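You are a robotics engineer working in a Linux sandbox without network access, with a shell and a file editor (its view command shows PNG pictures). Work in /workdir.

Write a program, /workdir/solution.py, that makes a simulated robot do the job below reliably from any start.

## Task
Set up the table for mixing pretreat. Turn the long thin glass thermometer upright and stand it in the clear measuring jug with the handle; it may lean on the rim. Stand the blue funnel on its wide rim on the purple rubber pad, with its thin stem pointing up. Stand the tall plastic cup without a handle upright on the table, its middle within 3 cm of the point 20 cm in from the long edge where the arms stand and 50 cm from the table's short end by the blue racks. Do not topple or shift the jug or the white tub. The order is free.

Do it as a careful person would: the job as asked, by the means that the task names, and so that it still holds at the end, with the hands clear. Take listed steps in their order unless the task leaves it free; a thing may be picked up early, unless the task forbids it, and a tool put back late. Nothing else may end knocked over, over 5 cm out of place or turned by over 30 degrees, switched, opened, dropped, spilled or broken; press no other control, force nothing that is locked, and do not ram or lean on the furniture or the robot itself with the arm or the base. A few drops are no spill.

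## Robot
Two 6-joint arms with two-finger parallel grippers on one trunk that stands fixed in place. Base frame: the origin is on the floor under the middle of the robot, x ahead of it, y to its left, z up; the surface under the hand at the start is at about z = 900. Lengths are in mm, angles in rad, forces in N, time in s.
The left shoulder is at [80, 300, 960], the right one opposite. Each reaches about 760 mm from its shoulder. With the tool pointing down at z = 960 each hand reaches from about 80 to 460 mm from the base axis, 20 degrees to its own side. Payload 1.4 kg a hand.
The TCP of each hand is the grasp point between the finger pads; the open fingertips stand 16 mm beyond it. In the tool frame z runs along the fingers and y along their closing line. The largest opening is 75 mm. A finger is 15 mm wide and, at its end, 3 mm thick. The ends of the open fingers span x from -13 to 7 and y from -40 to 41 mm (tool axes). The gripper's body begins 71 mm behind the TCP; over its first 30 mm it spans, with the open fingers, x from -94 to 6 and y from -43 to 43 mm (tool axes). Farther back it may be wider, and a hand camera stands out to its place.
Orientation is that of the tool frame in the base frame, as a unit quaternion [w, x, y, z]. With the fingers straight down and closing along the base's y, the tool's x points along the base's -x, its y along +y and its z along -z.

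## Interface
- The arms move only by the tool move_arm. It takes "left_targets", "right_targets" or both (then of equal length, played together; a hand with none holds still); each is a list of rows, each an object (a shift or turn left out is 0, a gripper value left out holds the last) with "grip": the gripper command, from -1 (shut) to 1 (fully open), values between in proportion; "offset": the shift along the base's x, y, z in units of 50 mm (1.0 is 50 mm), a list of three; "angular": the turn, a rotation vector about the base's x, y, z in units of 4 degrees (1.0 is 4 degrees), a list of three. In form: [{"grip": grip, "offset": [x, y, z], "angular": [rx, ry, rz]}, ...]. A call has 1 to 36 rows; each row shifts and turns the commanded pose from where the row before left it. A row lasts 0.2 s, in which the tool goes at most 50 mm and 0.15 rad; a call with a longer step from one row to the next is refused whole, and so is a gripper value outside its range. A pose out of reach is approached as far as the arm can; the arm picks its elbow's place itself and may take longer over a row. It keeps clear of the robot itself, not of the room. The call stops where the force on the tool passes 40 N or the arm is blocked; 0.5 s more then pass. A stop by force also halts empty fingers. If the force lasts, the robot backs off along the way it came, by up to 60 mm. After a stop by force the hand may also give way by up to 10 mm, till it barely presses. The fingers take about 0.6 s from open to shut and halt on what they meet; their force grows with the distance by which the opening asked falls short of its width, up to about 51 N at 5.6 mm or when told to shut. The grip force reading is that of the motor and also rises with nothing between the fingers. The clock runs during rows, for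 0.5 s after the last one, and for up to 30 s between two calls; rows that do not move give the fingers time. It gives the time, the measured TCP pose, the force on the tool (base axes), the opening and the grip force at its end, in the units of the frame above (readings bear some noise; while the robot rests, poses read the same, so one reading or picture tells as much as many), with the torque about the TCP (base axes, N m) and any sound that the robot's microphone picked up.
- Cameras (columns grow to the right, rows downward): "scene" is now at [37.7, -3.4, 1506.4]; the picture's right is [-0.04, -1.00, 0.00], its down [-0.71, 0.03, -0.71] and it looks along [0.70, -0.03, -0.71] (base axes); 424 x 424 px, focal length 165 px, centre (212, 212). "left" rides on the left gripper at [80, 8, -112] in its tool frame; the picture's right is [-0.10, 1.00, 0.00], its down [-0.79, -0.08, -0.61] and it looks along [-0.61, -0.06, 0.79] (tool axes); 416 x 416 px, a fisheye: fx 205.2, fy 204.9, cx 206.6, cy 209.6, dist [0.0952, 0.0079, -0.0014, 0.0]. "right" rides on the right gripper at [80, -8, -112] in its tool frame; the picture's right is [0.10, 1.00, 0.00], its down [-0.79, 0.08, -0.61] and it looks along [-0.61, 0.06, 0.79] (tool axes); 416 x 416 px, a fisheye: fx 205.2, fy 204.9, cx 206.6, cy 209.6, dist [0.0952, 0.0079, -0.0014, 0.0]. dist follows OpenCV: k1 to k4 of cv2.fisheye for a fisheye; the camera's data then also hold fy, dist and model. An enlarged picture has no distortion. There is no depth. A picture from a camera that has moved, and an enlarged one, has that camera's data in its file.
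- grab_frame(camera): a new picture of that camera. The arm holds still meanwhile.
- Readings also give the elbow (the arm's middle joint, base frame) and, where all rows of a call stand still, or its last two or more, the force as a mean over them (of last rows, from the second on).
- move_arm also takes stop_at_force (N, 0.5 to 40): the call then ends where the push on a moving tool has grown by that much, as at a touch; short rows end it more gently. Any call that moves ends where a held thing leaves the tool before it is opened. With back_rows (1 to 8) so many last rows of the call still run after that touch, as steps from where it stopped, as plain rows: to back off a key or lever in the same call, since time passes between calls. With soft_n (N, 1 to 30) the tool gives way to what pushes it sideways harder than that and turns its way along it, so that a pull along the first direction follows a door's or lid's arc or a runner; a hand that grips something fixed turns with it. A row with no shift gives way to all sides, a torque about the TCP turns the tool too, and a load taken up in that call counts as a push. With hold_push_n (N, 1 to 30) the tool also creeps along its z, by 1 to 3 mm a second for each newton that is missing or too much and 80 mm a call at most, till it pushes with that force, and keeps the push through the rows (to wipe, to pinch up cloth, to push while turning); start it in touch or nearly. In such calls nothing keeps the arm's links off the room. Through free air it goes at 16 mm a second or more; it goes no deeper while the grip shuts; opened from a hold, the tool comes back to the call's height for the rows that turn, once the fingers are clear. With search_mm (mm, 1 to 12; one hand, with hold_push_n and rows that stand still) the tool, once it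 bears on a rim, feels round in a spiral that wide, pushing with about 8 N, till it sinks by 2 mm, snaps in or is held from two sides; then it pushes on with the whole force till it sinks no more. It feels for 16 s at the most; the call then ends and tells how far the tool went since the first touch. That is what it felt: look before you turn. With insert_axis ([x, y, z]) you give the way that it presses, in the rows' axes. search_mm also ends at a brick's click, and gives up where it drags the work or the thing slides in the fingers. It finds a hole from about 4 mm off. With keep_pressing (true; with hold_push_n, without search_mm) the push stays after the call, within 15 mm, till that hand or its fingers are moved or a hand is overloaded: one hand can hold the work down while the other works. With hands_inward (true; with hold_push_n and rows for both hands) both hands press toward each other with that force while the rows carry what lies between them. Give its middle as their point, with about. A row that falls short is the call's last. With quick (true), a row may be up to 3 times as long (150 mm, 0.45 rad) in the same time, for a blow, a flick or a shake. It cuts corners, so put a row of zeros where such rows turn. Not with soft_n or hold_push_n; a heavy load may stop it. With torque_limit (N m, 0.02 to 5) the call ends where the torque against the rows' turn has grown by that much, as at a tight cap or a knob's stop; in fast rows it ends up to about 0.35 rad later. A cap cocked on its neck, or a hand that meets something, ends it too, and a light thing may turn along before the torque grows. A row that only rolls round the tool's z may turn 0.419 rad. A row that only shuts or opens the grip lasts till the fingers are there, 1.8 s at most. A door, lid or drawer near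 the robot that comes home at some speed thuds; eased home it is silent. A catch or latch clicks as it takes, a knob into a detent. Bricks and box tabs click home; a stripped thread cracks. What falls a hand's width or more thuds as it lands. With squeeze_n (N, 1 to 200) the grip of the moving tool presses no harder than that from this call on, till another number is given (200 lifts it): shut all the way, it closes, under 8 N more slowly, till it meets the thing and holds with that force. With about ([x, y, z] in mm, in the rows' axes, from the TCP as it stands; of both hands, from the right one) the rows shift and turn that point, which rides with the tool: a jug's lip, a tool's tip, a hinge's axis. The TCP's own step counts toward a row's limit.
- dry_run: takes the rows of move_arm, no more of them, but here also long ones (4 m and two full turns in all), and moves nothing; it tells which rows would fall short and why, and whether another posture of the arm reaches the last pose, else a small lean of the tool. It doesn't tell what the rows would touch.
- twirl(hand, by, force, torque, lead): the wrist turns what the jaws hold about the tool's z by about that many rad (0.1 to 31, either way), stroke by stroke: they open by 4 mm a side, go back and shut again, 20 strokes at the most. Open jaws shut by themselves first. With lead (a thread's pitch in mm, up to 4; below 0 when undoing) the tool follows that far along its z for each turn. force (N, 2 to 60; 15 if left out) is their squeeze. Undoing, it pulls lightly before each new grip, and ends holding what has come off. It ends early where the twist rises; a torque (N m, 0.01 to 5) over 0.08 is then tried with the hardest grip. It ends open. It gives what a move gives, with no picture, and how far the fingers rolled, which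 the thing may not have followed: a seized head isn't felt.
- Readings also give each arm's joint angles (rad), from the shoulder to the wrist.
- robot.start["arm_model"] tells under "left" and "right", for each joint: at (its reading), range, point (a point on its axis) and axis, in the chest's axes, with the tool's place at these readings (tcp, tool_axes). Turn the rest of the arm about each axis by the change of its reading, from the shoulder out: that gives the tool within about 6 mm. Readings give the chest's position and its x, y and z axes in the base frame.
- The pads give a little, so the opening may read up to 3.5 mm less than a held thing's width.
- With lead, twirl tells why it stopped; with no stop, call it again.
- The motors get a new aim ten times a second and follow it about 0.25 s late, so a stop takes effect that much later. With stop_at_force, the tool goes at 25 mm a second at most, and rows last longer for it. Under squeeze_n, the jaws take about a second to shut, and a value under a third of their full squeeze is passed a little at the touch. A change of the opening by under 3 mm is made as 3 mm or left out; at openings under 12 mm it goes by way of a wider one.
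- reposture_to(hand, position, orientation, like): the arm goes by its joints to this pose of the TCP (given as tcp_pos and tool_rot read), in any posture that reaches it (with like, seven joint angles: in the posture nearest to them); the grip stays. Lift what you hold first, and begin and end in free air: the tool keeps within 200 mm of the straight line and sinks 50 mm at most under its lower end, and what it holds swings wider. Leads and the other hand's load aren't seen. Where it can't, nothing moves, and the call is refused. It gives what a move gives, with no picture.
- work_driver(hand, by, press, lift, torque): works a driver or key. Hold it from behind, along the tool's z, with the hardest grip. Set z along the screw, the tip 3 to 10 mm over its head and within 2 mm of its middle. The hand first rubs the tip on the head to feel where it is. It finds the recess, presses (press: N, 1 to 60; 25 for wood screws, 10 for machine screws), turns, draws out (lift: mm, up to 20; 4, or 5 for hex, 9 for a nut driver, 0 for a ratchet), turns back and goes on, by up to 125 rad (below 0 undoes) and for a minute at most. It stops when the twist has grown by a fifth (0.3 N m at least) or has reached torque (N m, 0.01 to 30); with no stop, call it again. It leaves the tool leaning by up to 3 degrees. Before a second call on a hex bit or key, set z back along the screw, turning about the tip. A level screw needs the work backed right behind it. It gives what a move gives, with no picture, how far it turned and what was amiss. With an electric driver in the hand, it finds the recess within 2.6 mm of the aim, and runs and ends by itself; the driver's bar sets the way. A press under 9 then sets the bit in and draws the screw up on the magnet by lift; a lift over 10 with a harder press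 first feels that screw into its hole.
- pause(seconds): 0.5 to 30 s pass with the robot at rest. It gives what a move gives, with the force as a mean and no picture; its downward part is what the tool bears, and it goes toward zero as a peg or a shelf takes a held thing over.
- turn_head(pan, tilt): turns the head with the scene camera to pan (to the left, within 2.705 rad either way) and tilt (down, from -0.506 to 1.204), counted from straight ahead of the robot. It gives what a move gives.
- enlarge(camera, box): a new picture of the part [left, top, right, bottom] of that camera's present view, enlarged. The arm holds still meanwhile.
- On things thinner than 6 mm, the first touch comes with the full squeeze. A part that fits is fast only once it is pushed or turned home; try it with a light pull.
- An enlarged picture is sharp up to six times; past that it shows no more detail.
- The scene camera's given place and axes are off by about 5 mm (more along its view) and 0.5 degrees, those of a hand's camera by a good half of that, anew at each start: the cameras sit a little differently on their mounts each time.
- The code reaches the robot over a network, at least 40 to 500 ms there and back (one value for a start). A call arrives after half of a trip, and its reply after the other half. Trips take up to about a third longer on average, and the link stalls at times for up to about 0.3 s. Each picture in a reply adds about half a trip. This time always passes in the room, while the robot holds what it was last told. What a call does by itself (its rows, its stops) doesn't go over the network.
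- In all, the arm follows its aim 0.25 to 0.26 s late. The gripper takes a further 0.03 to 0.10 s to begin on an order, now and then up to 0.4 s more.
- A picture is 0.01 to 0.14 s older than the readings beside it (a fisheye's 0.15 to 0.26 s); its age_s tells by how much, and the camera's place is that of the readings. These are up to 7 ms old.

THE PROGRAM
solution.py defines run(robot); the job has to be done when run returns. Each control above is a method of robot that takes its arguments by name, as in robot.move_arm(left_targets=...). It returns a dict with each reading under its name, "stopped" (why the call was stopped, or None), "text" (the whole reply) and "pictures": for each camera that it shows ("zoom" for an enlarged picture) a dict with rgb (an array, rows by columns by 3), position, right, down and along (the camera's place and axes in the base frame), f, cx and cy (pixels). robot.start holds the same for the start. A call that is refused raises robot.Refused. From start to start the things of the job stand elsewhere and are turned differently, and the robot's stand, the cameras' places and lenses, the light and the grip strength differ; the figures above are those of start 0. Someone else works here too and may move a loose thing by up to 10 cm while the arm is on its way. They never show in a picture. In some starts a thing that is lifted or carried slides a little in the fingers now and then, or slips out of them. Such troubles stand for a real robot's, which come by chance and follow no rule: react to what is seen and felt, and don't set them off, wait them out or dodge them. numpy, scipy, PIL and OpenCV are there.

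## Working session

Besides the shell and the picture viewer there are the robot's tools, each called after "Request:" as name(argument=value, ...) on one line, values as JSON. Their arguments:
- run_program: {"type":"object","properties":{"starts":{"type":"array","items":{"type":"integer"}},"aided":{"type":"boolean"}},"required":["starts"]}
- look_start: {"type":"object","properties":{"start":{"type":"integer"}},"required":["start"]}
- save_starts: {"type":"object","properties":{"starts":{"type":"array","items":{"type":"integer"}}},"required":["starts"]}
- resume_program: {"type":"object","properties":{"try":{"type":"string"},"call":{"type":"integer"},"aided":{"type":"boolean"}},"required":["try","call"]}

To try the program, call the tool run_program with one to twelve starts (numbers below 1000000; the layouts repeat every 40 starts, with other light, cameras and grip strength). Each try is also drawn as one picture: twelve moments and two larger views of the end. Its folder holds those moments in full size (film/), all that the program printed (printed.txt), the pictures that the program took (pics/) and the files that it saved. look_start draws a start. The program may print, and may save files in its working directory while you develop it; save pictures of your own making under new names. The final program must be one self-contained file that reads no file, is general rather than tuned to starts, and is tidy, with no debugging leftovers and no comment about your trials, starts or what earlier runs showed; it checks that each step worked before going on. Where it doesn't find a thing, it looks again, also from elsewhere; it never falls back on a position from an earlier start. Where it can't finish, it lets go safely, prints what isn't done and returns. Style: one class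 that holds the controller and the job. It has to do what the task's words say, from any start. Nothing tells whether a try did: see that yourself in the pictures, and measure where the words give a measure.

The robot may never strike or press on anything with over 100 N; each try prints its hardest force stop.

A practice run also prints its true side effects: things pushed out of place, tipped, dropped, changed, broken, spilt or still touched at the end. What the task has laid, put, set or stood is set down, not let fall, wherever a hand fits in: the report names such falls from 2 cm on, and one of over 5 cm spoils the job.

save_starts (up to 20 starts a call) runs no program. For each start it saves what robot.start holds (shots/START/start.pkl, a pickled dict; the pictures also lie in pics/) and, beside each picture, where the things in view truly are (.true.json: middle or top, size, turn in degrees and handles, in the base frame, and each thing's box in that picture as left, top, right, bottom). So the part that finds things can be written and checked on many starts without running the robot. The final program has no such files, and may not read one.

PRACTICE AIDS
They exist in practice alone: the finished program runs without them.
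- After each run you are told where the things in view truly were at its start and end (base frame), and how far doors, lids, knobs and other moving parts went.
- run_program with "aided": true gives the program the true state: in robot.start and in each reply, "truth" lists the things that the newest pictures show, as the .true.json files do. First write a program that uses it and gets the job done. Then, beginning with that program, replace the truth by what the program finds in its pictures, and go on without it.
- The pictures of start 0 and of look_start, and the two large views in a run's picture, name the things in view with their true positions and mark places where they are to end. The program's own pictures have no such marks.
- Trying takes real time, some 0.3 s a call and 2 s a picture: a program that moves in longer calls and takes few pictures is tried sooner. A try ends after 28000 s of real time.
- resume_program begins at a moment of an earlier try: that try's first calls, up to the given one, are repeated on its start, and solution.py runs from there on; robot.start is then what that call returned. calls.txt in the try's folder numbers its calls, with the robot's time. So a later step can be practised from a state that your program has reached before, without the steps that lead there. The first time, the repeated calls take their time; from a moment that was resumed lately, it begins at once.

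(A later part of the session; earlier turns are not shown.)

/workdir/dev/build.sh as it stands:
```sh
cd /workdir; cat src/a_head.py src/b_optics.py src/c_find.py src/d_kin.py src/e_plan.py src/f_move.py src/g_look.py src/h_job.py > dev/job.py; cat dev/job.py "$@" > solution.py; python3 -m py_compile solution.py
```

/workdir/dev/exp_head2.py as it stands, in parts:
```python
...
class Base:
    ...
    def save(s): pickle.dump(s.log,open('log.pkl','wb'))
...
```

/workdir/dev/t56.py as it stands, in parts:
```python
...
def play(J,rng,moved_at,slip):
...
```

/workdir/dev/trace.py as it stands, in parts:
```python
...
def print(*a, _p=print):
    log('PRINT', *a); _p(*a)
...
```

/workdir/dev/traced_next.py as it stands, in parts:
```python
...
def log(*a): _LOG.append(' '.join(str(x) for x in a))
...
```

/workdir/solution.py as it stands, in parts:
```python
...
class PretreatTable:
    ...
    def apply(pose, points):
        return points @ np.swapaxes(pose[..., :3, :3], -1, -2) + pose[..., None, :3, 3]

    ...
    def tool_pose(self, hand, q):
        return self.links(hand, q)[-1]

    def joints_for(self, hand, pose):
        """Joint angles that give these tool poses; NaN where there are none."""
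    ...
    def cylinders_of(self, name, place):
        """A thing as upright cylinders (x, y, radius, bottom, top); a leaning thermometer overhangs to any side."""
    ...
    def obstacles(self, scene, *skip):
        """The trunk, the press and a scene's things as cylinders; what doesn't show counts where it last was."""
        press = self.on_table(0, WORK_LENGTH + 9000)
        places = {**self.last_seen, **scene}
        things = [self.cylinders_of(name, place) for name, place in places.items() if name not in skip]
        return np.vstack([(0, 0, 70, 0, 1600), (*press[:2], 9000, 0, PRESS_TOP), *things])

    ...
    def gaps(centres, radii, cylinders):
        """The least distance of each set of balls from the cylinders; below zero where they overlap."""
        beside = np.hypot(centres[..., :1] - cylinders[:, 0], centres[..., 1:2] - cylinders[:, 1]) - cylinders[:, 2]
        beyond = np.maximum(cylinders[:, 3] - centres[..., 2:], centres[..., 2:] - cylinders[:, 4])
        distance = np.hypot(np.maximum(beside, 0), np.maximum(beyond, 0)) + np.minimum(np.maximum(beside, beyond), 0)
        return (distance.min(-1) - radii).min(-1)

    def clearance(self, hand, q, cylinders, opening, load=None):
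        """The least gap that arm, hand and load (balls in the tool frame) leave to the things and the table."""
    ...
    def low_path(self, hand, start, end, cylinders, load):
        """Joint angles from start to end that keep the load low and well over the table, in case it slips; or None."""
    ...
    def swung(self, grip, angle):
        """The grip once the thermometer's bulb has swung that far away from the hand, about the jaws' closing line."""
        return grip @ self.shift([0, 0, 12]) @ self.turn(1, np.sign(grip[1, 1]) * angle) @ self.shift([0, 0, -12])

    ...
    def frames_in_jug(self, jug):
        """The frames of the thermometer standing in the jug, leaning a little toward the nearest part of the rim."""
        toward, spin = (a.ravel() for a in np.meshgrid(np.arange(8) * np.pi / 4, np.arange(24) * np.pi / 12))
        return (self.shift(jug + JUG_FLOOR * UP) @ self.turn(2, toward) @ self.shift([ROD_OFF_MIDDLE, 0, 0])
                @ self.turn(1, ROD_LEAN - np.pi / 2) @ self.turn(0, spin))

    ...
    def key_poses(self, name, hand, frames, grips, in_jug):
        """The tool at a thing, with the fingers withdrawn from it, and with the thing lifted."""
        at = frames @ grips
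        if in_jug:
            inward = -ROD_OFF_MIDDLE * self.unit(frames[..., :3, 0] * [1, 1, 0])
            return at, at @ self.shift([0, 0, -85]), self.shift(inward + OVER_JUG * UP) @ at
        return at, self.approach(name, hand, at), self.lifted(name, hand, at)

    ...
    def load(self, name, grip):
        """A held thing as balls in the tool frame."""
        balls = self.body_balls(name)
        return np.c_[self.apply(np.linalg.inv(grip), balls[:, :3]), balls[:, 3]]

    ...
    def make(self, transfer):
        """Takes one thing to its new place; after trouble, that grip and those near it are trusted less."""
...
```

```bash
cd /workdir; python3 - <<'EOF'
import glob,re,collections
rows=[]
for f in sorted(glob.glob('runs/*/log.txt')):
    L=open(f).read().split('\n'); name=None
    for i,l in enumerate(L):
        m=re.search(r'MAKE (\w+) (\w+) cost (\S+) tilt (\S+)',l)
        if m: name=m.group(1); mk=l
        m=re.search(r'shut w (\S+) (\S+)',l)
        if m and name=='rod':
            nxt=[]
            for k in L[i+1:]:
                if 'MAKE' in k or 'SURVEY' in k: break
                if 'PRINT' in k: nxt.append(k[6:90])
            rows.append((f.split('/')[1],float(m.group(1)),float(m.group(2)),nxt))
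print(len(rows))
c=collections.Counter(); t=collections.Counter()
for r in rows:
    if int(r[0][:3])<40: continue
    k=round(r[1]*2)/2; c[k]+=1; t[k]+=any('left the tool' in n or 'swung' in n for n in r[3])
for k in sorted(c): print(k,c[k],t[k])
for r in rows:
    if int(r[0][:3])>=40 and r[1]>9.3: print(r)
EOF
```

```text
328
9.5 30 0
10.0 102 5
('047_start2026', 9.9, 23.0, [])
('047_start2026', 9.9, 23.3, [])
('047_start2026', 10.2, 20.3, [])
('047_start2028', 9.7, 24.2, [])
('047_start2028', 9.8, 24.9, [])
('047_start2028', 10.0, 21.3, [])
('047_start2030', 9.9, 22.4, [])
('047_start2030', 10.1, 26.2, [])
('047_start2036', 9.9, 28.1, [])
('047_start2037', 9.8, 22.7, [])
('047_start2037', 9.7, 33.5, [])
('047_start2037', 9.8, 33.3, [])
('047_start2038', 9.9, 25.0, [])
('047_start2038', 9.9, 25.6, [])
('047_start2039', 9.7, 23.4, [])
('047_start2039', 9.8, 29.5, [])
('047_start2042', 9.7, 32.5, [])
('047_start2042', 9.9, 25.6, [])
('047_start2044', 10.1, 27.2, [])
('047_start2045', 9.9, 29.5, [])
('047_start2066', 9.9, 21.0, [])
('047_start2066', 10.2, 25.7, ['Moving the rod: the right arm stopped: stopped in row 6 (right hand): the held thing'])
('047_start2066', 10.2, 28.3, ['Moving the rod: the right arm stopped: stopped in row 6 (right hand): the held thing'])
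('047_start2066', 9.9, 27.0, [])
('047_start2069', 9.6, 31.5, [])
('047_start2069', 10.2, 24.7, [])
('048_start4002', 9.7, 25.9, [])
('048_start4002', 9.9, 23.5, [])
('048_start4015', 9.6, 33.3, [])
('048_start4015', 9.9, 30.0, [])
('048_start4016', 9.7, 28.5, [])
('048_start4016', 10.1, 29.2, [])
('048_start4017', 9.9, 31.4, [])
('048_start4022', 9.6, 24.2, [])
('048_start4022', 9.6, 23.2, [])
('048_start4022', 10.0, 26.7, [])
('048_start4023', 10.0, 21.5, [])
('048_start4023', 10.0, 23.6, [])
('048_start4024', 9.9, 24.6, [])
('048_start4024', 9.9, 22.5, [])
('048_start4025', 9.6, 26.6, [])
('048_start4025', 10.0, 25.1, [])
('048_start4026', 9.6, 28.4, [])
('048_start4026', 10.1, 28.7, [])
('048_start4028', 9.7, 25.8, [])
('048_start4028', 9.7, 28.6, [])
('048_start4028', 10.1, 25.5, [])
('048_start4033', 9.9, 25.9, [])
('048_start4033', 9.9, 25.5, [])
('048_start4037', 9.6, 30.8, [])
('048_start4037', 9.6, 34.7, [])
('048_start4037', 10.2, 23.0, [])
('050_start2042', 9.7, 32.7, [])
('050_start2042', 9.9, 27.0, ['Moving the rod: the right arm stopped: stopped in row 6 (right hand): the held thing'])
('050_start2042', 9.9, 23.1, [])
('050_start4015', 9.6, 34.9, [])
('050_start4015', 9.9, 28.5, [])
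('050_start4016', 9.7, 28.2, [])
('050_start4016', 10.1, 26.0, [])
('050_start4017', 9.9, 29.7, ['Moving the rod: the thermometer does not come over the middle of the jug', 'While backing out: the right arm stopped: stopped in row 28 (right hand): the held t'])
('050_start4017', 9.9, 30.5, [])
('050_start4017', 9.9, 23.9, [])
('050_start4023', 9.6, 31.2, ['Moving the rod: the right arm stopped: stopped in row 6 (right hand): the held thing'])
('050_start4023', 9.8, 23.8, [])
('050_start4023', 10.0, 19.5, [])
('050_start4023', 10.0, 23.4, [])
('050_start4024', 9.9, 25.1, [])
('050_start4024', 9.9, 23.4, [])
('050_start4026', 9.8, 28.9, [])
('050_start4026', 9.6, 27.8, [])
('050_start4026', 9.9, 25.8, ['Moving the rod: the right arm stopped: stopped in row 9 (right hand): the held thing'])
('050_start4026', 9.9, 26.9, ['Moving the rod: the right arm stopped: stopped in row 1 (right hand): the held thing'])
('050_start4026', 9.9, 23.0, ['Moving the rod: the right arm stopped: stopped in row 15 (right hand): the held thin'])
('050_start4026', 9.6, 27.3, [])
('050_start4026', 10.1, 25.2, [])
('050_start4037', 9.6, 32.2, [])
('050_start4037', 9.9, 26.6, ['Moving the rod: the right arm stopped: stopped in row 6 (right hand): the held thing'])
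('050_start4037', 9.9, 27.2, ['Moving the rod: the right arm stopped: stopped in row 11 (right hand): the held thin'])
('050_start4037', 9.9, 31.0, [])
('056_start5024', 9.9, 26.4, [])
('056_start5024', 9.9, 26.7, [])
('057_start2026', 9.9, 25.7, ['Moving the rod: the left arm stopped: stopped in row 6 (left hand): the held thing l'])
('057_start2026', 9.9, 21.8, ['Moving the rod: the left arm stopped: stopped in row 5 (left hand): the held thing l'])
('057_start2026', 9.9, 26.4, [])
('057_start2026', 9.9, 20.6, [])
('057_start2026', 9.9, 25.9, ['Moving the rod: the right arm stopped: stopped in row 1 (right hand): the held thing'])
('057_start2026', 9.9, 25.5, [])
('057_start2036', 10.1, 26.0, [])
('057_start4024', 9.9, 23.3, [])
('057_start4024', 9.9, 24.4, ['Moving the rod: the right arm stopped: stopped in row 6 (right hand): the held thing'])
('057_start4024', 9.9, 23.8, [])
('057_start5015', 9.6, 29.3, [])
('057_start5015', 9.9, 29.3, [])
('057_start5022', 9.7, 27.8, [])
('057_start5022', 9.9, 24.9, [])
('057_start5022', 10.1, 23.3, [])
('057_start5024', 9.9, 26.8, [])
('057_start5024', 9.9, 23.4, [])
('062_start4017', 9.6, 32.2, [])
('062_start4017', 9.6, 27.8, [])
('062_start4017', 9.9, 32.8, [])
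('062_start5016', 9.8, 25.1, [])
('062_start5016', 10.1, 26.5, [])
('062_start6019', 10.0, 27.9, [])
('063_start6019', 10.0, 29.4, [])
('064_start0', 10.2, 26.8, [])
('064_start0', 10.2, 20.5, [])
('064_start0', 9.9, 19.7, [])
('064_start15', 9.7, 34.6, [])
('064_start15', 10.0, 20.6, ['Moving the rod: the right arm stopped: stopped in row 5 (right hand): the held thing'])
('064_start15', 9.8, 31.9, [])
('064_start3', 10.1, 25.8, [])
('064_start3', 10.1, 25.9, [])
('065_start0', 9.9, 22.6, ["Moving the rod: the thermometer does not come down on the jug's floor", 'While backing out: the right arm stopped: out of reach', 'While backing out: a pose is beyond the right arm'])
('065_start1', 10.1, 21.4, ['Moving the rod: the thermometer has swung round in the fingers'])
('065_start1', 9.9, 25.3, [])
('065_start23', 9.9, 28.3, [])
('065_start3', 10.1, 26.9, ['Moving the rod: the thermometer does not come over the middle of the jug', 'While backing out: the left arm stopped: out of reach', 'While backing out: a pose is beyond the left arm'])
('065_start3', 10.1, 30.8, [])
('066_start0', 9.9, 21.9, ['Moving the rod: the thermometer has swung round in the fingers'])
('066_start0', 9.9, 28.9, ['Moving the rod: the right arm stopped: stopped in row 1 (right hand): the held thing'])
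('066_start0', 9.9, 23.8, [])
('066_start17', 10.0, 27.7, [])
('066_start17', 9.6, 32.9, [])
('066_start17', 9.6, 22.6, [])
('066_start17', 10.0, 31.1, ['Moving the rod: the thermometer has swung round in the fingers'])
('066_start17', 10.0, 27.2, [])
('066_start20', 10.1, 27.9, ['Moving the rod: the thermometer has swung round in the fingers'])
('066_start20', 10.1, 31.1, [])
('066_start3', 10.1, 21.4, ['Moving the rod: the thermometer has swung round in the fingers'])
('066_start3', 10.1, 27.8, [])
('070_start6050', 10.0, 28.8, ['Moving the rod: the right arm stopped: stopped in row 7 (right hand): the held thing'])
```

```bash
cd /workdir; python3 -c "
from PIL import Image
import glob
fs=sorted(glob.glob('runs/071_start6050/pics/*.png'))+sorted(glob.glob('runs/072_start6050/pics/*.png')); print(fs)
fs=[f for f in fs if not f.split('/')[-1].startswith('000')]
W=Image.new('RGB',(1400,1400))
for i,n in enumerate(fs[:4]):
    im=Image.open(n).convert('RGB').resize((700,700),Image.LANCZOS)
    W.paste(im,((i%2)*700,(i//2)*700))
W.save('dev/v6050.png')
"
```

```text
['runs/071_start6050/pics/119_right.png', 'runs/071_start6050/pics/120_zoom.png', 'runs/072_start6050/pics/122_right.png', 'runs/072_start6050/pics/123_zoom.png']
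```

View /workdir/dev/v6050.png

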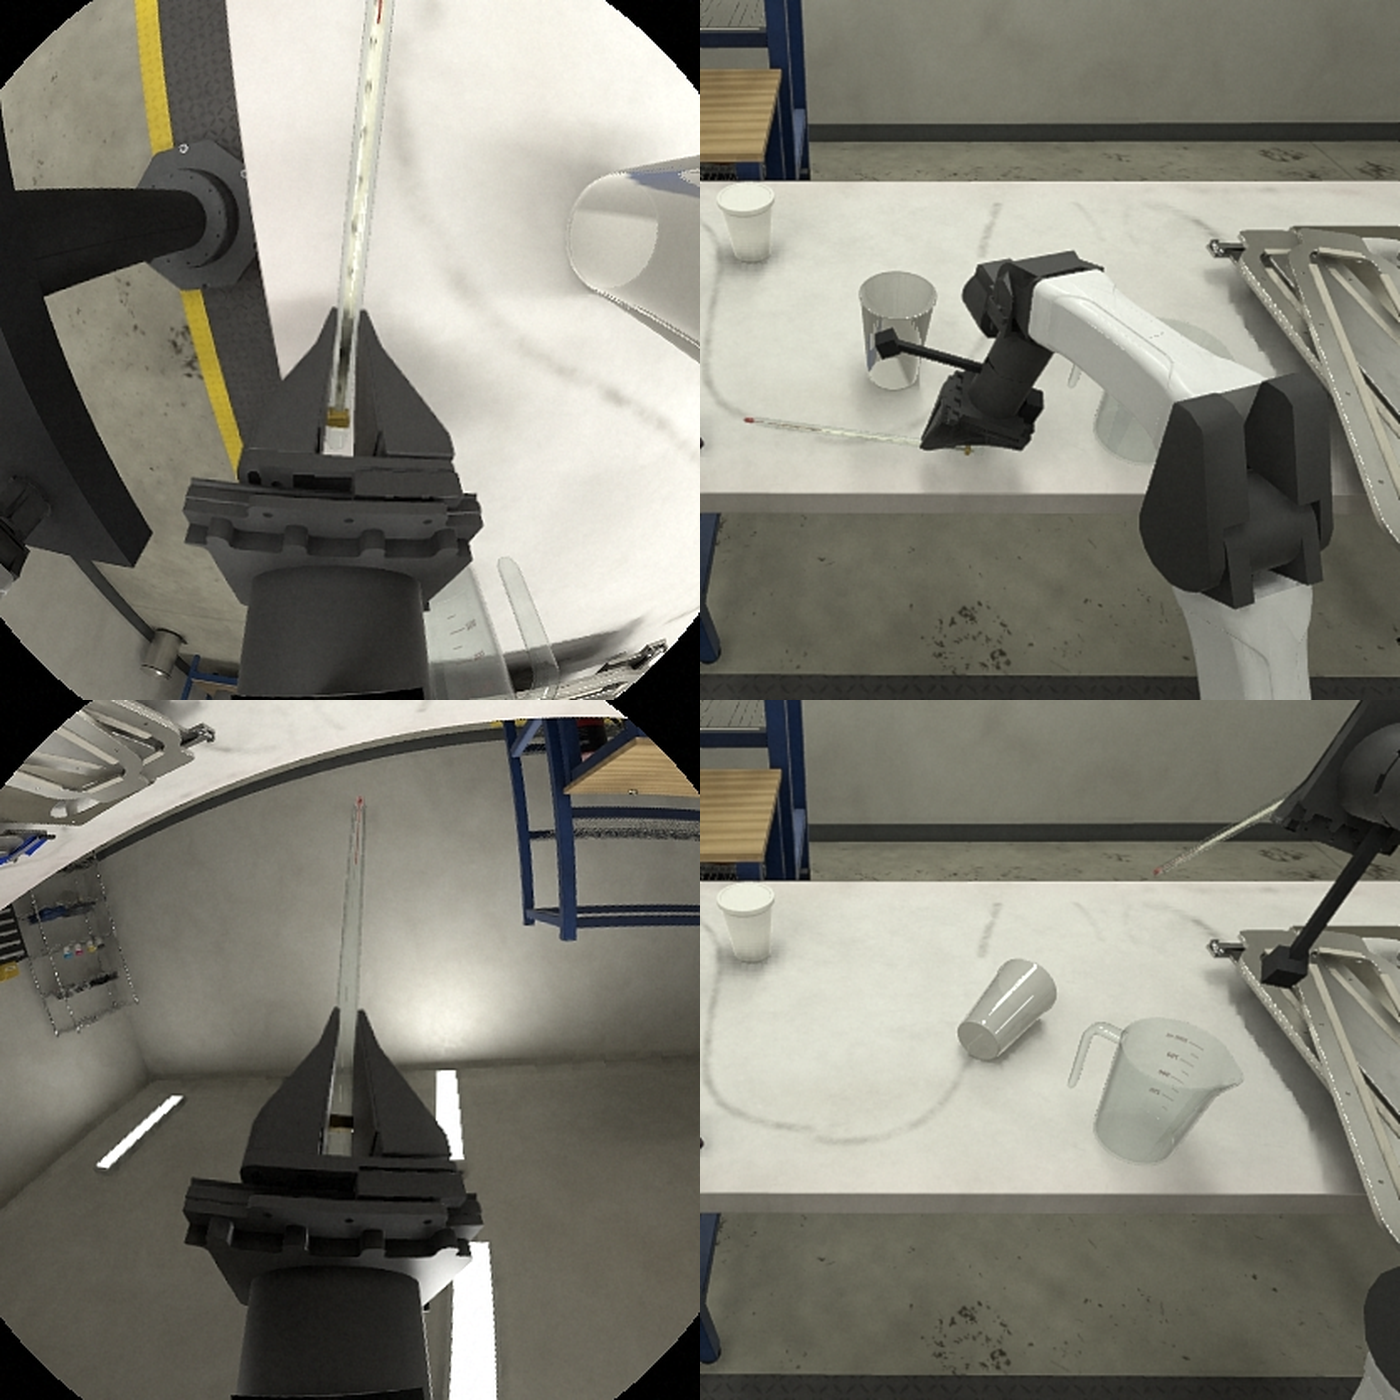

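```bash
cd /workdir; sed -n 1,45p dev/t56.py
```

```text
exec(open('dev/t42.py').read().split("def one")[0])
import itertools, copy
PretreatTable.low_path_=PretreatTable.low_path
def quick(self,hand,a,b,cyl,load):
    if np.isnan([a,b]).any(): return None
    p=self.free_path(hand,a,b,cyl,10,load)
    return p if p is not None else self.low_path_(hand,a,b,cyl,load)
PretreatTable.low_path=quick
def free(J,n,p,margin):
    h=J.handle; J.handle=J.true_handle; r=J.room_for(n,p,J.scene); J.handle=h; return r>margin
def shove(J,n,rng,lo,hi,margin=8):
    for _ in range(60):
        d=rng.uniform(lo,hi)*J.heading(rng.uniform(0,2*np.pi)); p=J.scene[n]
        q=(p[0]+d,J.heading(np.arctan2(p[1][1],p[1][0])+rng.normal()*0.1)) if n=='rod' else np.append((p+d)[:2],900)
        if free(J,n,q,margin): J.scene[n]=q; return True
def start(seed):
    rng=np.random.default_rng(seed); s=seed%40; J=make(s)
    J.play={h:rng.normal(size=6)@PLAY_MODES for h in SIDE}
    if seed//40%2:
        for n in ('cup','funnel','rod'): shove(J,n,rng,0,30,20)
    J.corner=J.corner+np.append(rng.normal(size=2)*3,0)
    return J,rng
def play(J,rng,moved_at,slip):
    o=[]; names=('cup','funnel','rod'); sweeps=dict.fromkeys(M.FAR,16); count=dict.fromkeys(names,12)
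    for k in range(45):
        if not names: return o,True
        sw=J.next_sweep([n for n in names if sweeps.get(n)]); m=sw or J.choose(tuple(n for n in names if count[n]>0))
        if m is None: o.append('STUCK'); return o,False
        n=m['name']
        if k==moved_at and shove(J,n,rng,40,100): o.append('MOVED-'+n[0]); J.mistrust[n,m['hand']][m.get('number',0)]+=1.5*(not sw); continue
        if sw:
            sweeps[n]-=1
            for slant,overlap in itertools.product(np.radians(np.arange(-9,20,3)),range(14,46,2)):
                poses,place=J.sweep_poses(n,sw['hand'],sw['side'],slant,overlap)
                if np.allclose(poses,sw['poses']): J.scene[n]=place; break
            o.append('sw'+n[0]); continue
        count[n]-=1
        if 'raked' in m:
            n=m['raked']; _,(r,)=J.rate_rakes(n,m['hand'],m['grip'][None]); J.scene[n]=r[2]; o.append('RAKE'+n[0]); continue
        if rng.uniform()<slip:
            p=J.carry_path(m,J.scene); F=(J.tool_pose(m['hand'],p)@np.linalg.inv(m['grip']))[rng.integers(len(p))]
            if n=='rod':
                way=J.heading(np.arctan2(F[1,0],F[0,0])+rng.normal()*0.3); mid=F[:3,3]+150*F[:3,0]+rng.normal(size=3)*30; q=(np.append(mid[:2],905)-150*way,way)
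            else: q=np.append(F[:2,3]+rng.normal(size=2)*10,900)
            if free(J,n,q,0):
```

```bash
cd /workdir; export OMP_NUM_THREADS=1; sh dev/build.sh; cmp solution.py clean_067.py; sed -n 1,30p dev/t42.py; cat > dev/t60.py <<'EOF'
exec(open('dev/t42.py').read().split("def one")[0])
np.set_printoptions(precision=1,suppress=True,linewidth=200)
J=make(10); h='right'
J.scene.update({'cup':np.array([662.,-58,900]),'funnel':np.array([551.,256,912]),'jug':np.array([550.,-362,900])})
J.play[h]=np.radians([-0.4,1.2,-1.6,0.8,1.2,5.1])
def jq(a): return np.array([a[0],a[1],a[3],a[4],a[5]-np.pi/2,a[6]])+J.play[h]
q0=jq([0.318,0.658,0.0,1.124,1.239,1.351,2.002]); q1=jq([-0.11,0.195,0.0,0.827,0.716,1.662,0.202])
g=J.grips['rod'][176]; print(g)
T=J.tool_pose(h,q0); print('rod frame',(T@np.linalg.inv(g))[:3])
fr=J.frames_in_jug(J.scene['jug']); ends=J.joints_for(h,J.key_poses('rod',h,fr,g,True)[2]); k=np.nanargmin(np.abs(ends-q1).sum(1)); print(ends[k],q1)
cyl=J.obstacles(J.scene,'rod'); cup=J.cylinders_of('cup',J.scene['cup'])
p=J.low_path(h,q0,ends[k],cyl,J.load('rod',g))
for i,q in enumerate(p):
    T=J.tool_pose(h,q); F=T@np.linalg.inv(g); o=[]
    for sw in (0,10,20,40,70):
        L=J.load('rod',J.swung(g,np.radians(sw))); o.append(J.gaps(J.apply(T,L[:,:3]),L[:,3],cup))
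    print(i,'tcp',T[:3,3].round(),'bulb',F[:3,3].round(),'gaps',np.round(o),'all %.0f'%J.clearance(h,q,cyl,10,J.load('rod',g)))
EOF
python3 dev/t60.py
```

```text
exec(open('dev/t35.py').read().split("for s in map")[0])
import job as M
PretreatTable.choose=M.PretreatTable.choose
from multiprocessing import Pool
def one(a):
    s,seed=a
    J=make(s); o=[]; names=('cup','funnel','rod'); rng=np.random.default_rng(seed*100+s)
    if seed:
        for _ in range(50):
            p=J.scene['cup']+rng.uniform(50,100)*J.heading(rng.uniform(0,2*np.pi))
            if J.room_for('cup',p,J.scene)>25 and J.remoteness(p)[0]>760: J.scene['cup']=p; break
        else: return None
    if all(J.remoteness(J.scene[n])[0]<J.sweep_limit[n]-12 for n in M.FAR): return None
    J.sweep_limit={k:v-12 for k,v in J.sweep_limit.items()}
    o.append('D%d/%d E%d'%(J.remoteness(J.scene['cup'])[0],J.remoteness(J.scene['funnel'])[0],J.edge_gap(J.scene['cup'])))
    for k in range(14):
        if all(J.remoteness(J.scene[n])[0]<=M.FAR[n]+10 for n in M.FAR): break
        if sw:=J.next_sweep([n for n in names if n in M.FAR]):
            n=sw['name']; best=None
            import itertools
            for slant,overlap in itertools.product(np.radians(np.arange(-9,20,3)),range(14,46,2)):
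                poses,place=J.sweep_poses(n,sw['hand'],sw['side'],slant,overlap)
                if np.allclose(poses,sw['poses']): J.scene[n]=place; break
            o.append('sw-%s E%d'%(n[0],J.edge_gap(J.scene[n]))); continue
        m=J.choose(names)
        if m is None: o.append('STUCK'); break
        if 'raked' in m:
            n=m['raked']; _,(r,)=J.rate_rakes(n,m['hand'],m['grip'][None]); J.scene[n]=r[2]; o.append('RAKE-%s%s E%d'%(n[0],m['hand'][0],J.edge_gap(r[2]))); continue
        n=m['name']; dest=J.destination(n,J.scene); final=dest is not None and np.allclose(np.hstack(dest),np.hstack(m['place']))
        o.append(n[0]+('' if final else '*')); J.scene[n]=m['place']
[[ -1.    0.   -0.2 232.9]
 [  0.    1.    0.    0. ]
 [  0.2   0.   -1.   12.6]
 [  0.    0.    0.    1. ]]
rod frame [[ -0.2   1.   -0.  546.6]
 [ -1.   -0.2  -0.  143.9]
 [ -0.    0.    1.  936.9]]
[-0.1  0.2  0.8  0.8  0.1  0.1] [-0.1  0.2  0.8  0.7  0.1  0.3]
0 tcp [501. -84. 949.] bulb [547. 144. 937.] gaps [97. 97. 97. 97. 97.] all 37
1 tcp [505. -85. 953.] bulb [547. 144. 941.] gaps [94. 93. 93. 92. 88.] all 38
2 tcp [509. -86. 956.] bulb [547. 144. 945.] gaps [90. 90. 89. 87. 80.] all 40
3 tcp [513. -87. 960.] bulb [547. 144. 948.] gaps [87. 86. 85. 83. 71.] all 43
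4 tcp [517. -88. 964.] bulb [547. 143. 952.] gaps [83. 82. 81. 78. 62.] all 44
5 tcp [520. -89. 968.] bulb [548. 143. 955.] gaps [80. 79. 77. 73. 53.] all 46
6 tcp [523. -89. 970.] bulb [547. 142. 956.] gaps [77. 76. 74. 70. 46.] all 48
7 tcp [526. -90. 972.] bulb [545. 142. 956.] gaps [75. 74. 72. 67. 39.] all 49
8 tcp [528. -91. 975.] bulb [544. 141. 956.] gaps [73. 71. 69. 63. 32.] all 50
9 tcp [531. -92. 977.] bulb [543. 140. 956.] gaps [70. 69. 67. 60. 24.] all 51
10 tcp [534. -93. 980.] bulb [542. 139. 956.] gaps [68. 66. 64. 56. 17.] all 51
11 tcp [536. -94. 982.] bulb [541. 138. 956.] gaps [66. 64. 61. 53. 10.] all 52
12 tcp [539. -95. 985.] bulb [541. 136. 955.] gaps [63. 61. 59. 49.  2.] all 52
13 tcp [542. -96. 987.] bulb [540. 135. 955.] gaps [61. 59. 56. 46. -5.] all 52
14 tcp [544. -97. 990.] bulb [540. 133. 954.] gaps [ 59.  56.  53.  42. -13.] all 52
15 tcp [547. -98. 993.] bulb [539. 131. 953.] gaps [ 56.  54.  50.  38. -20.] all 52
16 tcp [ 549. -100.  997.] bulb [536. 128. 953.] gaps [ 55.  52.  48.  35. -27.] all 52
17 tcp [ 551. -102. 1000.] bulb [533. 125. 952.] gaps [ 54.  51.  47.  33. -33.] all 52
18 tcp [ 552. -104. 1003.] bulb [530. 122. 951.] gaps [ 53.  50.  46.  31. -38.] all 52
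19 tcp [ 553. -106. 1006.] bulb [527. 119. 950.] gaps [ 53.  50.  45.  30. -42.] all 52
20 tcp [ 555. -107. 1009.] bulb [524. 116. 950.] gaps [ 52.  49.  45.  28. -46.] all 52
21 tcp [ 556. -109. 1011.] bulb [521. 113. 949.] gaps [ 52.  49.  44.  27. -50.] all 52
22 tcp [ 557. -111. 1014.] bulb [518. 109. 947.] gaps [ 52.  48.  43.  25. -53.] all 51
23 tcp [ 558. -113. 1017.] bulb [516. 105. 946.] gaps [ 51.  48.  42.  23. -51.] all 51
24 tcp [ 559. -115. 1020.] bulb [514. 101. 945.] gaps [ 51.  48.  42.  21. -47.] all 51
25 tcp [ 560. -117. 1022.] bulb [512.  97. 944.] gaps [ 51.  47.  41.  19. -43.] all 51
26 tcp [ 561. -119. 1025.] bulb [510.  93. 942.] gaps [ 51.  47.  41.  17. -38.] all 51
27 tcp [ 562. -121. 1028.] bulb [508.  88. 941.] gaps [ 51.  47.  40.  15. -35.] all 50
28 tcp [ 563. -123. 1031.] bulb [506.  83. 939.] gaps [ 51.  46.  40.  13. -31.] all 50
29 tcp [ 564. -125. 1034.] bulb [505.  79. 937.] gaps [ 51.  46.  39.  11. -27.] all 51
30 tcp [ 566. -129. 1038.] bulb [504.  71. 936.] gaps [ 50.  45.  37.   7. -20.] all 50
31 tcp [ 568. -133. 1042.] bulb [504.  64. 935.] gaps [ 50.  45.  36.   2. -14.] all 50
32 tcp [ 571. -138. 1045.] bulb [506.  57. 935.] gaps [50. 44. 34. -3. -7.] all 50
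33 tcp [ 573. -143. 1049.] bulb [508.  50. 935.] gaps [50. 43. 32. -9. -0.] all 49
34 tcp [ 575. -148. 1053.] bulb [510.  43. 935.] gaps [ 50.  42.  30. -14.   7.] all 50
35 tcp [ 577. -153. 1056.] bulb [512.  35. 935.] gaps [ 50.  41.  27. -20.  13.] all 50
36 tcp [ 579. -158. 1060.] bulb [514.  28. 935.] gaps [ 50.  40.  25. -26.  20.] all 50
37 tcp [ 581. -163. 1064.] bulb [516.  20. 935.] gaps [ 50.  39.  23. -32.  27.] all 50
38 tcp [ 583. -168. 1068.] bulb [518.  12. 935.] gaps [ 51.  39.  21. -39.  34.] all 51
39 tcp [ 585. -173. 1071.] bulb [520.   4. 934.] gaps [ 51.  38.  18. -44.  41.] all 51
40 tcp [ 587. -179. 1075.] bulb [522.  -4. 935.] gaps [ 52.  37.  16. -45.  47.] all 51
41 tcp [ 588. -184. 1079.] bulb [525. -12. 935.] gaps [ 53.  36.  13. -40.  54.] all 52
42 tcp [ 590. -189. 1082.] bulb [527. -19. 935.] gaps [ 53.  35.  10. -33.  60.] all 52
43 tcp [ 592. -194. 1086.] bulb [530. -27. 936.] gaps [ 53.  34.   7. -26.  67.] all 52
44 tcp [ 594. -199. 1090.] bulb [533. -34. 936.] gaps [ 53.  33.   4. -18.  73.] all 53
45 tcp [ 595. -204. 1093.] bulb [536. -42. 936.] gaps [ 54.  32.   1. -10.  79.] all 54
46 tcp [ 597. -209. 1097.] bulb [539. -50. 937.] gaps [55. 31. -1. -1. 86.] all 54
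47 tcp [ 598. -215. 1101.] bulb [541. -58. 938.] gaps [55. 30. -1.  7. 92.] all 53
48 tcp [ 599. -220. 1105.] bulb [544. -66. 938.] gaps [56. 28.  0. 15. 98.] all 53
49 tcp [ 601. -225. 1108.] bulb [547. -74. 939.] gaps [ 56.  27.   3.  24. 104.] all 54
50 tcp [ 603. -235. 1116.] bulb [553. -90. 941.] gaps [ 57.  28.  10.  40. 116.] all 52
51 tcp [ 604. -243. 1124.] bulb [559. -97. 948.] gaps [ 54.  27.  14.  51. 125.] all 53
52 tcp [ 605. -250. 1132.] bulb [ 565. -104.  955.] gaps [ 52.  28.  19.  61. 135.] all 52
53 tcp [ 605. -257. 1141.] bulb [ 571. -112.  962.] gaps [ 50.  29.  25.  71. 145.] all 50
54 tcp [ 605. -264. 1149.] bulb [ 576. -119.  969.] gaps [ 50.  32.  33.  81. 156.] all 50
55 tcp [ 605. -272. 1157.] bulb [ 582. -127.  976.] gaps [ 51.  37.  40.  92. 166.] all 51
56 tcp [ 605. -278. 1166.] bulb [ 587. -134.  984.] gaps [ 52.  41.  48. 101. 177.] all 51
57 tcp [ 605. -284. 1175.] bulb [ 593. -141.  992.] gaps [ 54.  46.  56. 111. 188.] all 52
58 tcp [ 604. -290. 1184.] bulb [ 598. -147. 1000.] gaps [ 56.  51.  64. 120. 199.] all 52
59 tcp [ 603. -296. 1193.] bulb [ 603. -155. 1008.] gaps [ 60.  58.  72. 130. 210.] all 53
60 tcp [ 602. -302. 1202.] bulb [ 608. -162. 1016.] gaps [ 64.  64.  80. 139. 222.] all 54
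61 tcp [ 601. -306. 1210.] bulb [ 610. -168. 1023.] gaps [ 68.  70.  87. 146. 231.] all 54
62 tcp [ 599. -310. 1218.] bulb [ 613. -174. 1029.] gaps [ 73.  76.  94. 153. 240.] all 54
63 tcp [ 597. -314. 1225.] bulb [ 615. -180. 1036.] gaps [ 77.  82. 100. 160. 249.] all 55
64 tcp [ 595. -318. 1233.] bulb [ 617. -186. 1042.] gaps [ 82.  88. 107. 167. 258.] all 54
65 tcp [ 593. -322. 1240.] bulb [ 619. -192. 1049.] gaps [ 88.  95. 114. 175. 267.] all 55
66 tcp [ 591. -325. 1247.] bulb [ 620. -197. 1054.] gaps [ 94. 101. 120. 182. 275.] all 54
67 tcp [ 589. -328. 1253.] bulb [ 620. -202. 1059.] gaps [ 99. 106. 126. 188. 282.] all 53
68 tcp [ 587. -331. 1259.] bulb [ 621. -207. 1064.] gaps [105. 113. 133. 195. 289.] all 53
69 tcp [ 584. -334. 1265.] bulb [ 621. -212. 1070.] gaps [111. 119. 139. 201. 297.] all 52
70 tcp [ 582. -337. 1271.] bulb [ 622. -217. 1075.] gaps [117. 125. 146. 208. 304.] all 51
71 tcp [ 580. -337. 1278.] bulb [ 621. -221. 1079.] gaps [122. 131. 151. 213. 309.] all 51
72 tcp [ 577. -333. 1285.] bulb [ 620. -224. 1084.] gaps [127. 135. 155. 216. 313.] all 51
73 tcp [ 574. -330. 1293.] bulb [ 619. -228. 1089.] gaps [132. 140. 159. 220. 317.] all 53
74 tcp [ 571. -327. 1301.] bulb [ 618. -232. 1094.] gaps [137. 145. 164. 224. 321.] all 55
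75 tcp [ 567. -340. 1302.] bulb [ 615. -245. 1094.] gaps [150. 158. 177. 236. 332.] all 49
76 tcp [ 563. -350. 1303.] bulb [ 612. -257. 1094.] gaps [162. 170. 189. 247. 341.] all 46
77 tcp [ 561. -351. 1304.] bulb [ 609. -262. 1094.] gaps [167. 175. 193. 250. 343.] all 45
78 tcp [ 559. -352. 1306.] bulb [ 606. -268. 1093.] gaps [172. 180. 198. 253. 345.] all 45
79 tcp [ 557. -353. 1307.] bulb [ 603. -273. 1093.] gaps [178. 185. 202. 257. 348.] all 45
80 tcp [ 555. -355. 1309.] bulb [ 601. -279. 1093.] gaps [184. 190. 207. 260. 350.] all 45
81 tcp [ 552. -356. 1310.] bulb [ 598. -284. 1093.] gaps [189. 196. 211. 263. 352.] all 45
82 tcp [ 550. -357. 1312.] bulb [ 595. -290. 1093.] gaps [195. 201. 216. 267. 355.] all 45
83 tcp [ 548. -359. 1313.] bulb [ 592. -295. 1093.] gaps [201. 206. 221. 270. 357.] all 45
84 tcp [ 546. -360. 1315.] bulb [ 589. -301. 1093.] gaps [207. 212. 226. 274. 359.] all 45
85 tcp [ 542. -362. 1317.] bulb [ 584. -312. 1093.] gaps [218. 223. 236. 281. 364.] all 45
86 tcp [ 538. -365. 1318.] bulb [ 577. -322. 1092.] gaps [229. 233. 244. 287. 366.] all 44
87 tcp [ 534. -367. 1318.] bulb [ 570. -332. 1091.] gaps [240. 243. 253. 293. 369.] all 43
88 tcp [ 530. -370. 1319.] bulb [ 564. -342. 1090.] gaps [251. 253. 262. 299. 371.] all 42
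89 tcp [ 526. -372. 1320.] bulb [ 557. -352. 1089.] gaps [262. 263. 271. 305. 374.] all 41
90 tcp [ 522. -375. 1320.] bulb [ 550. -362. 1089.] gaps [273. 274. 280. 311. 376.] all 41
```

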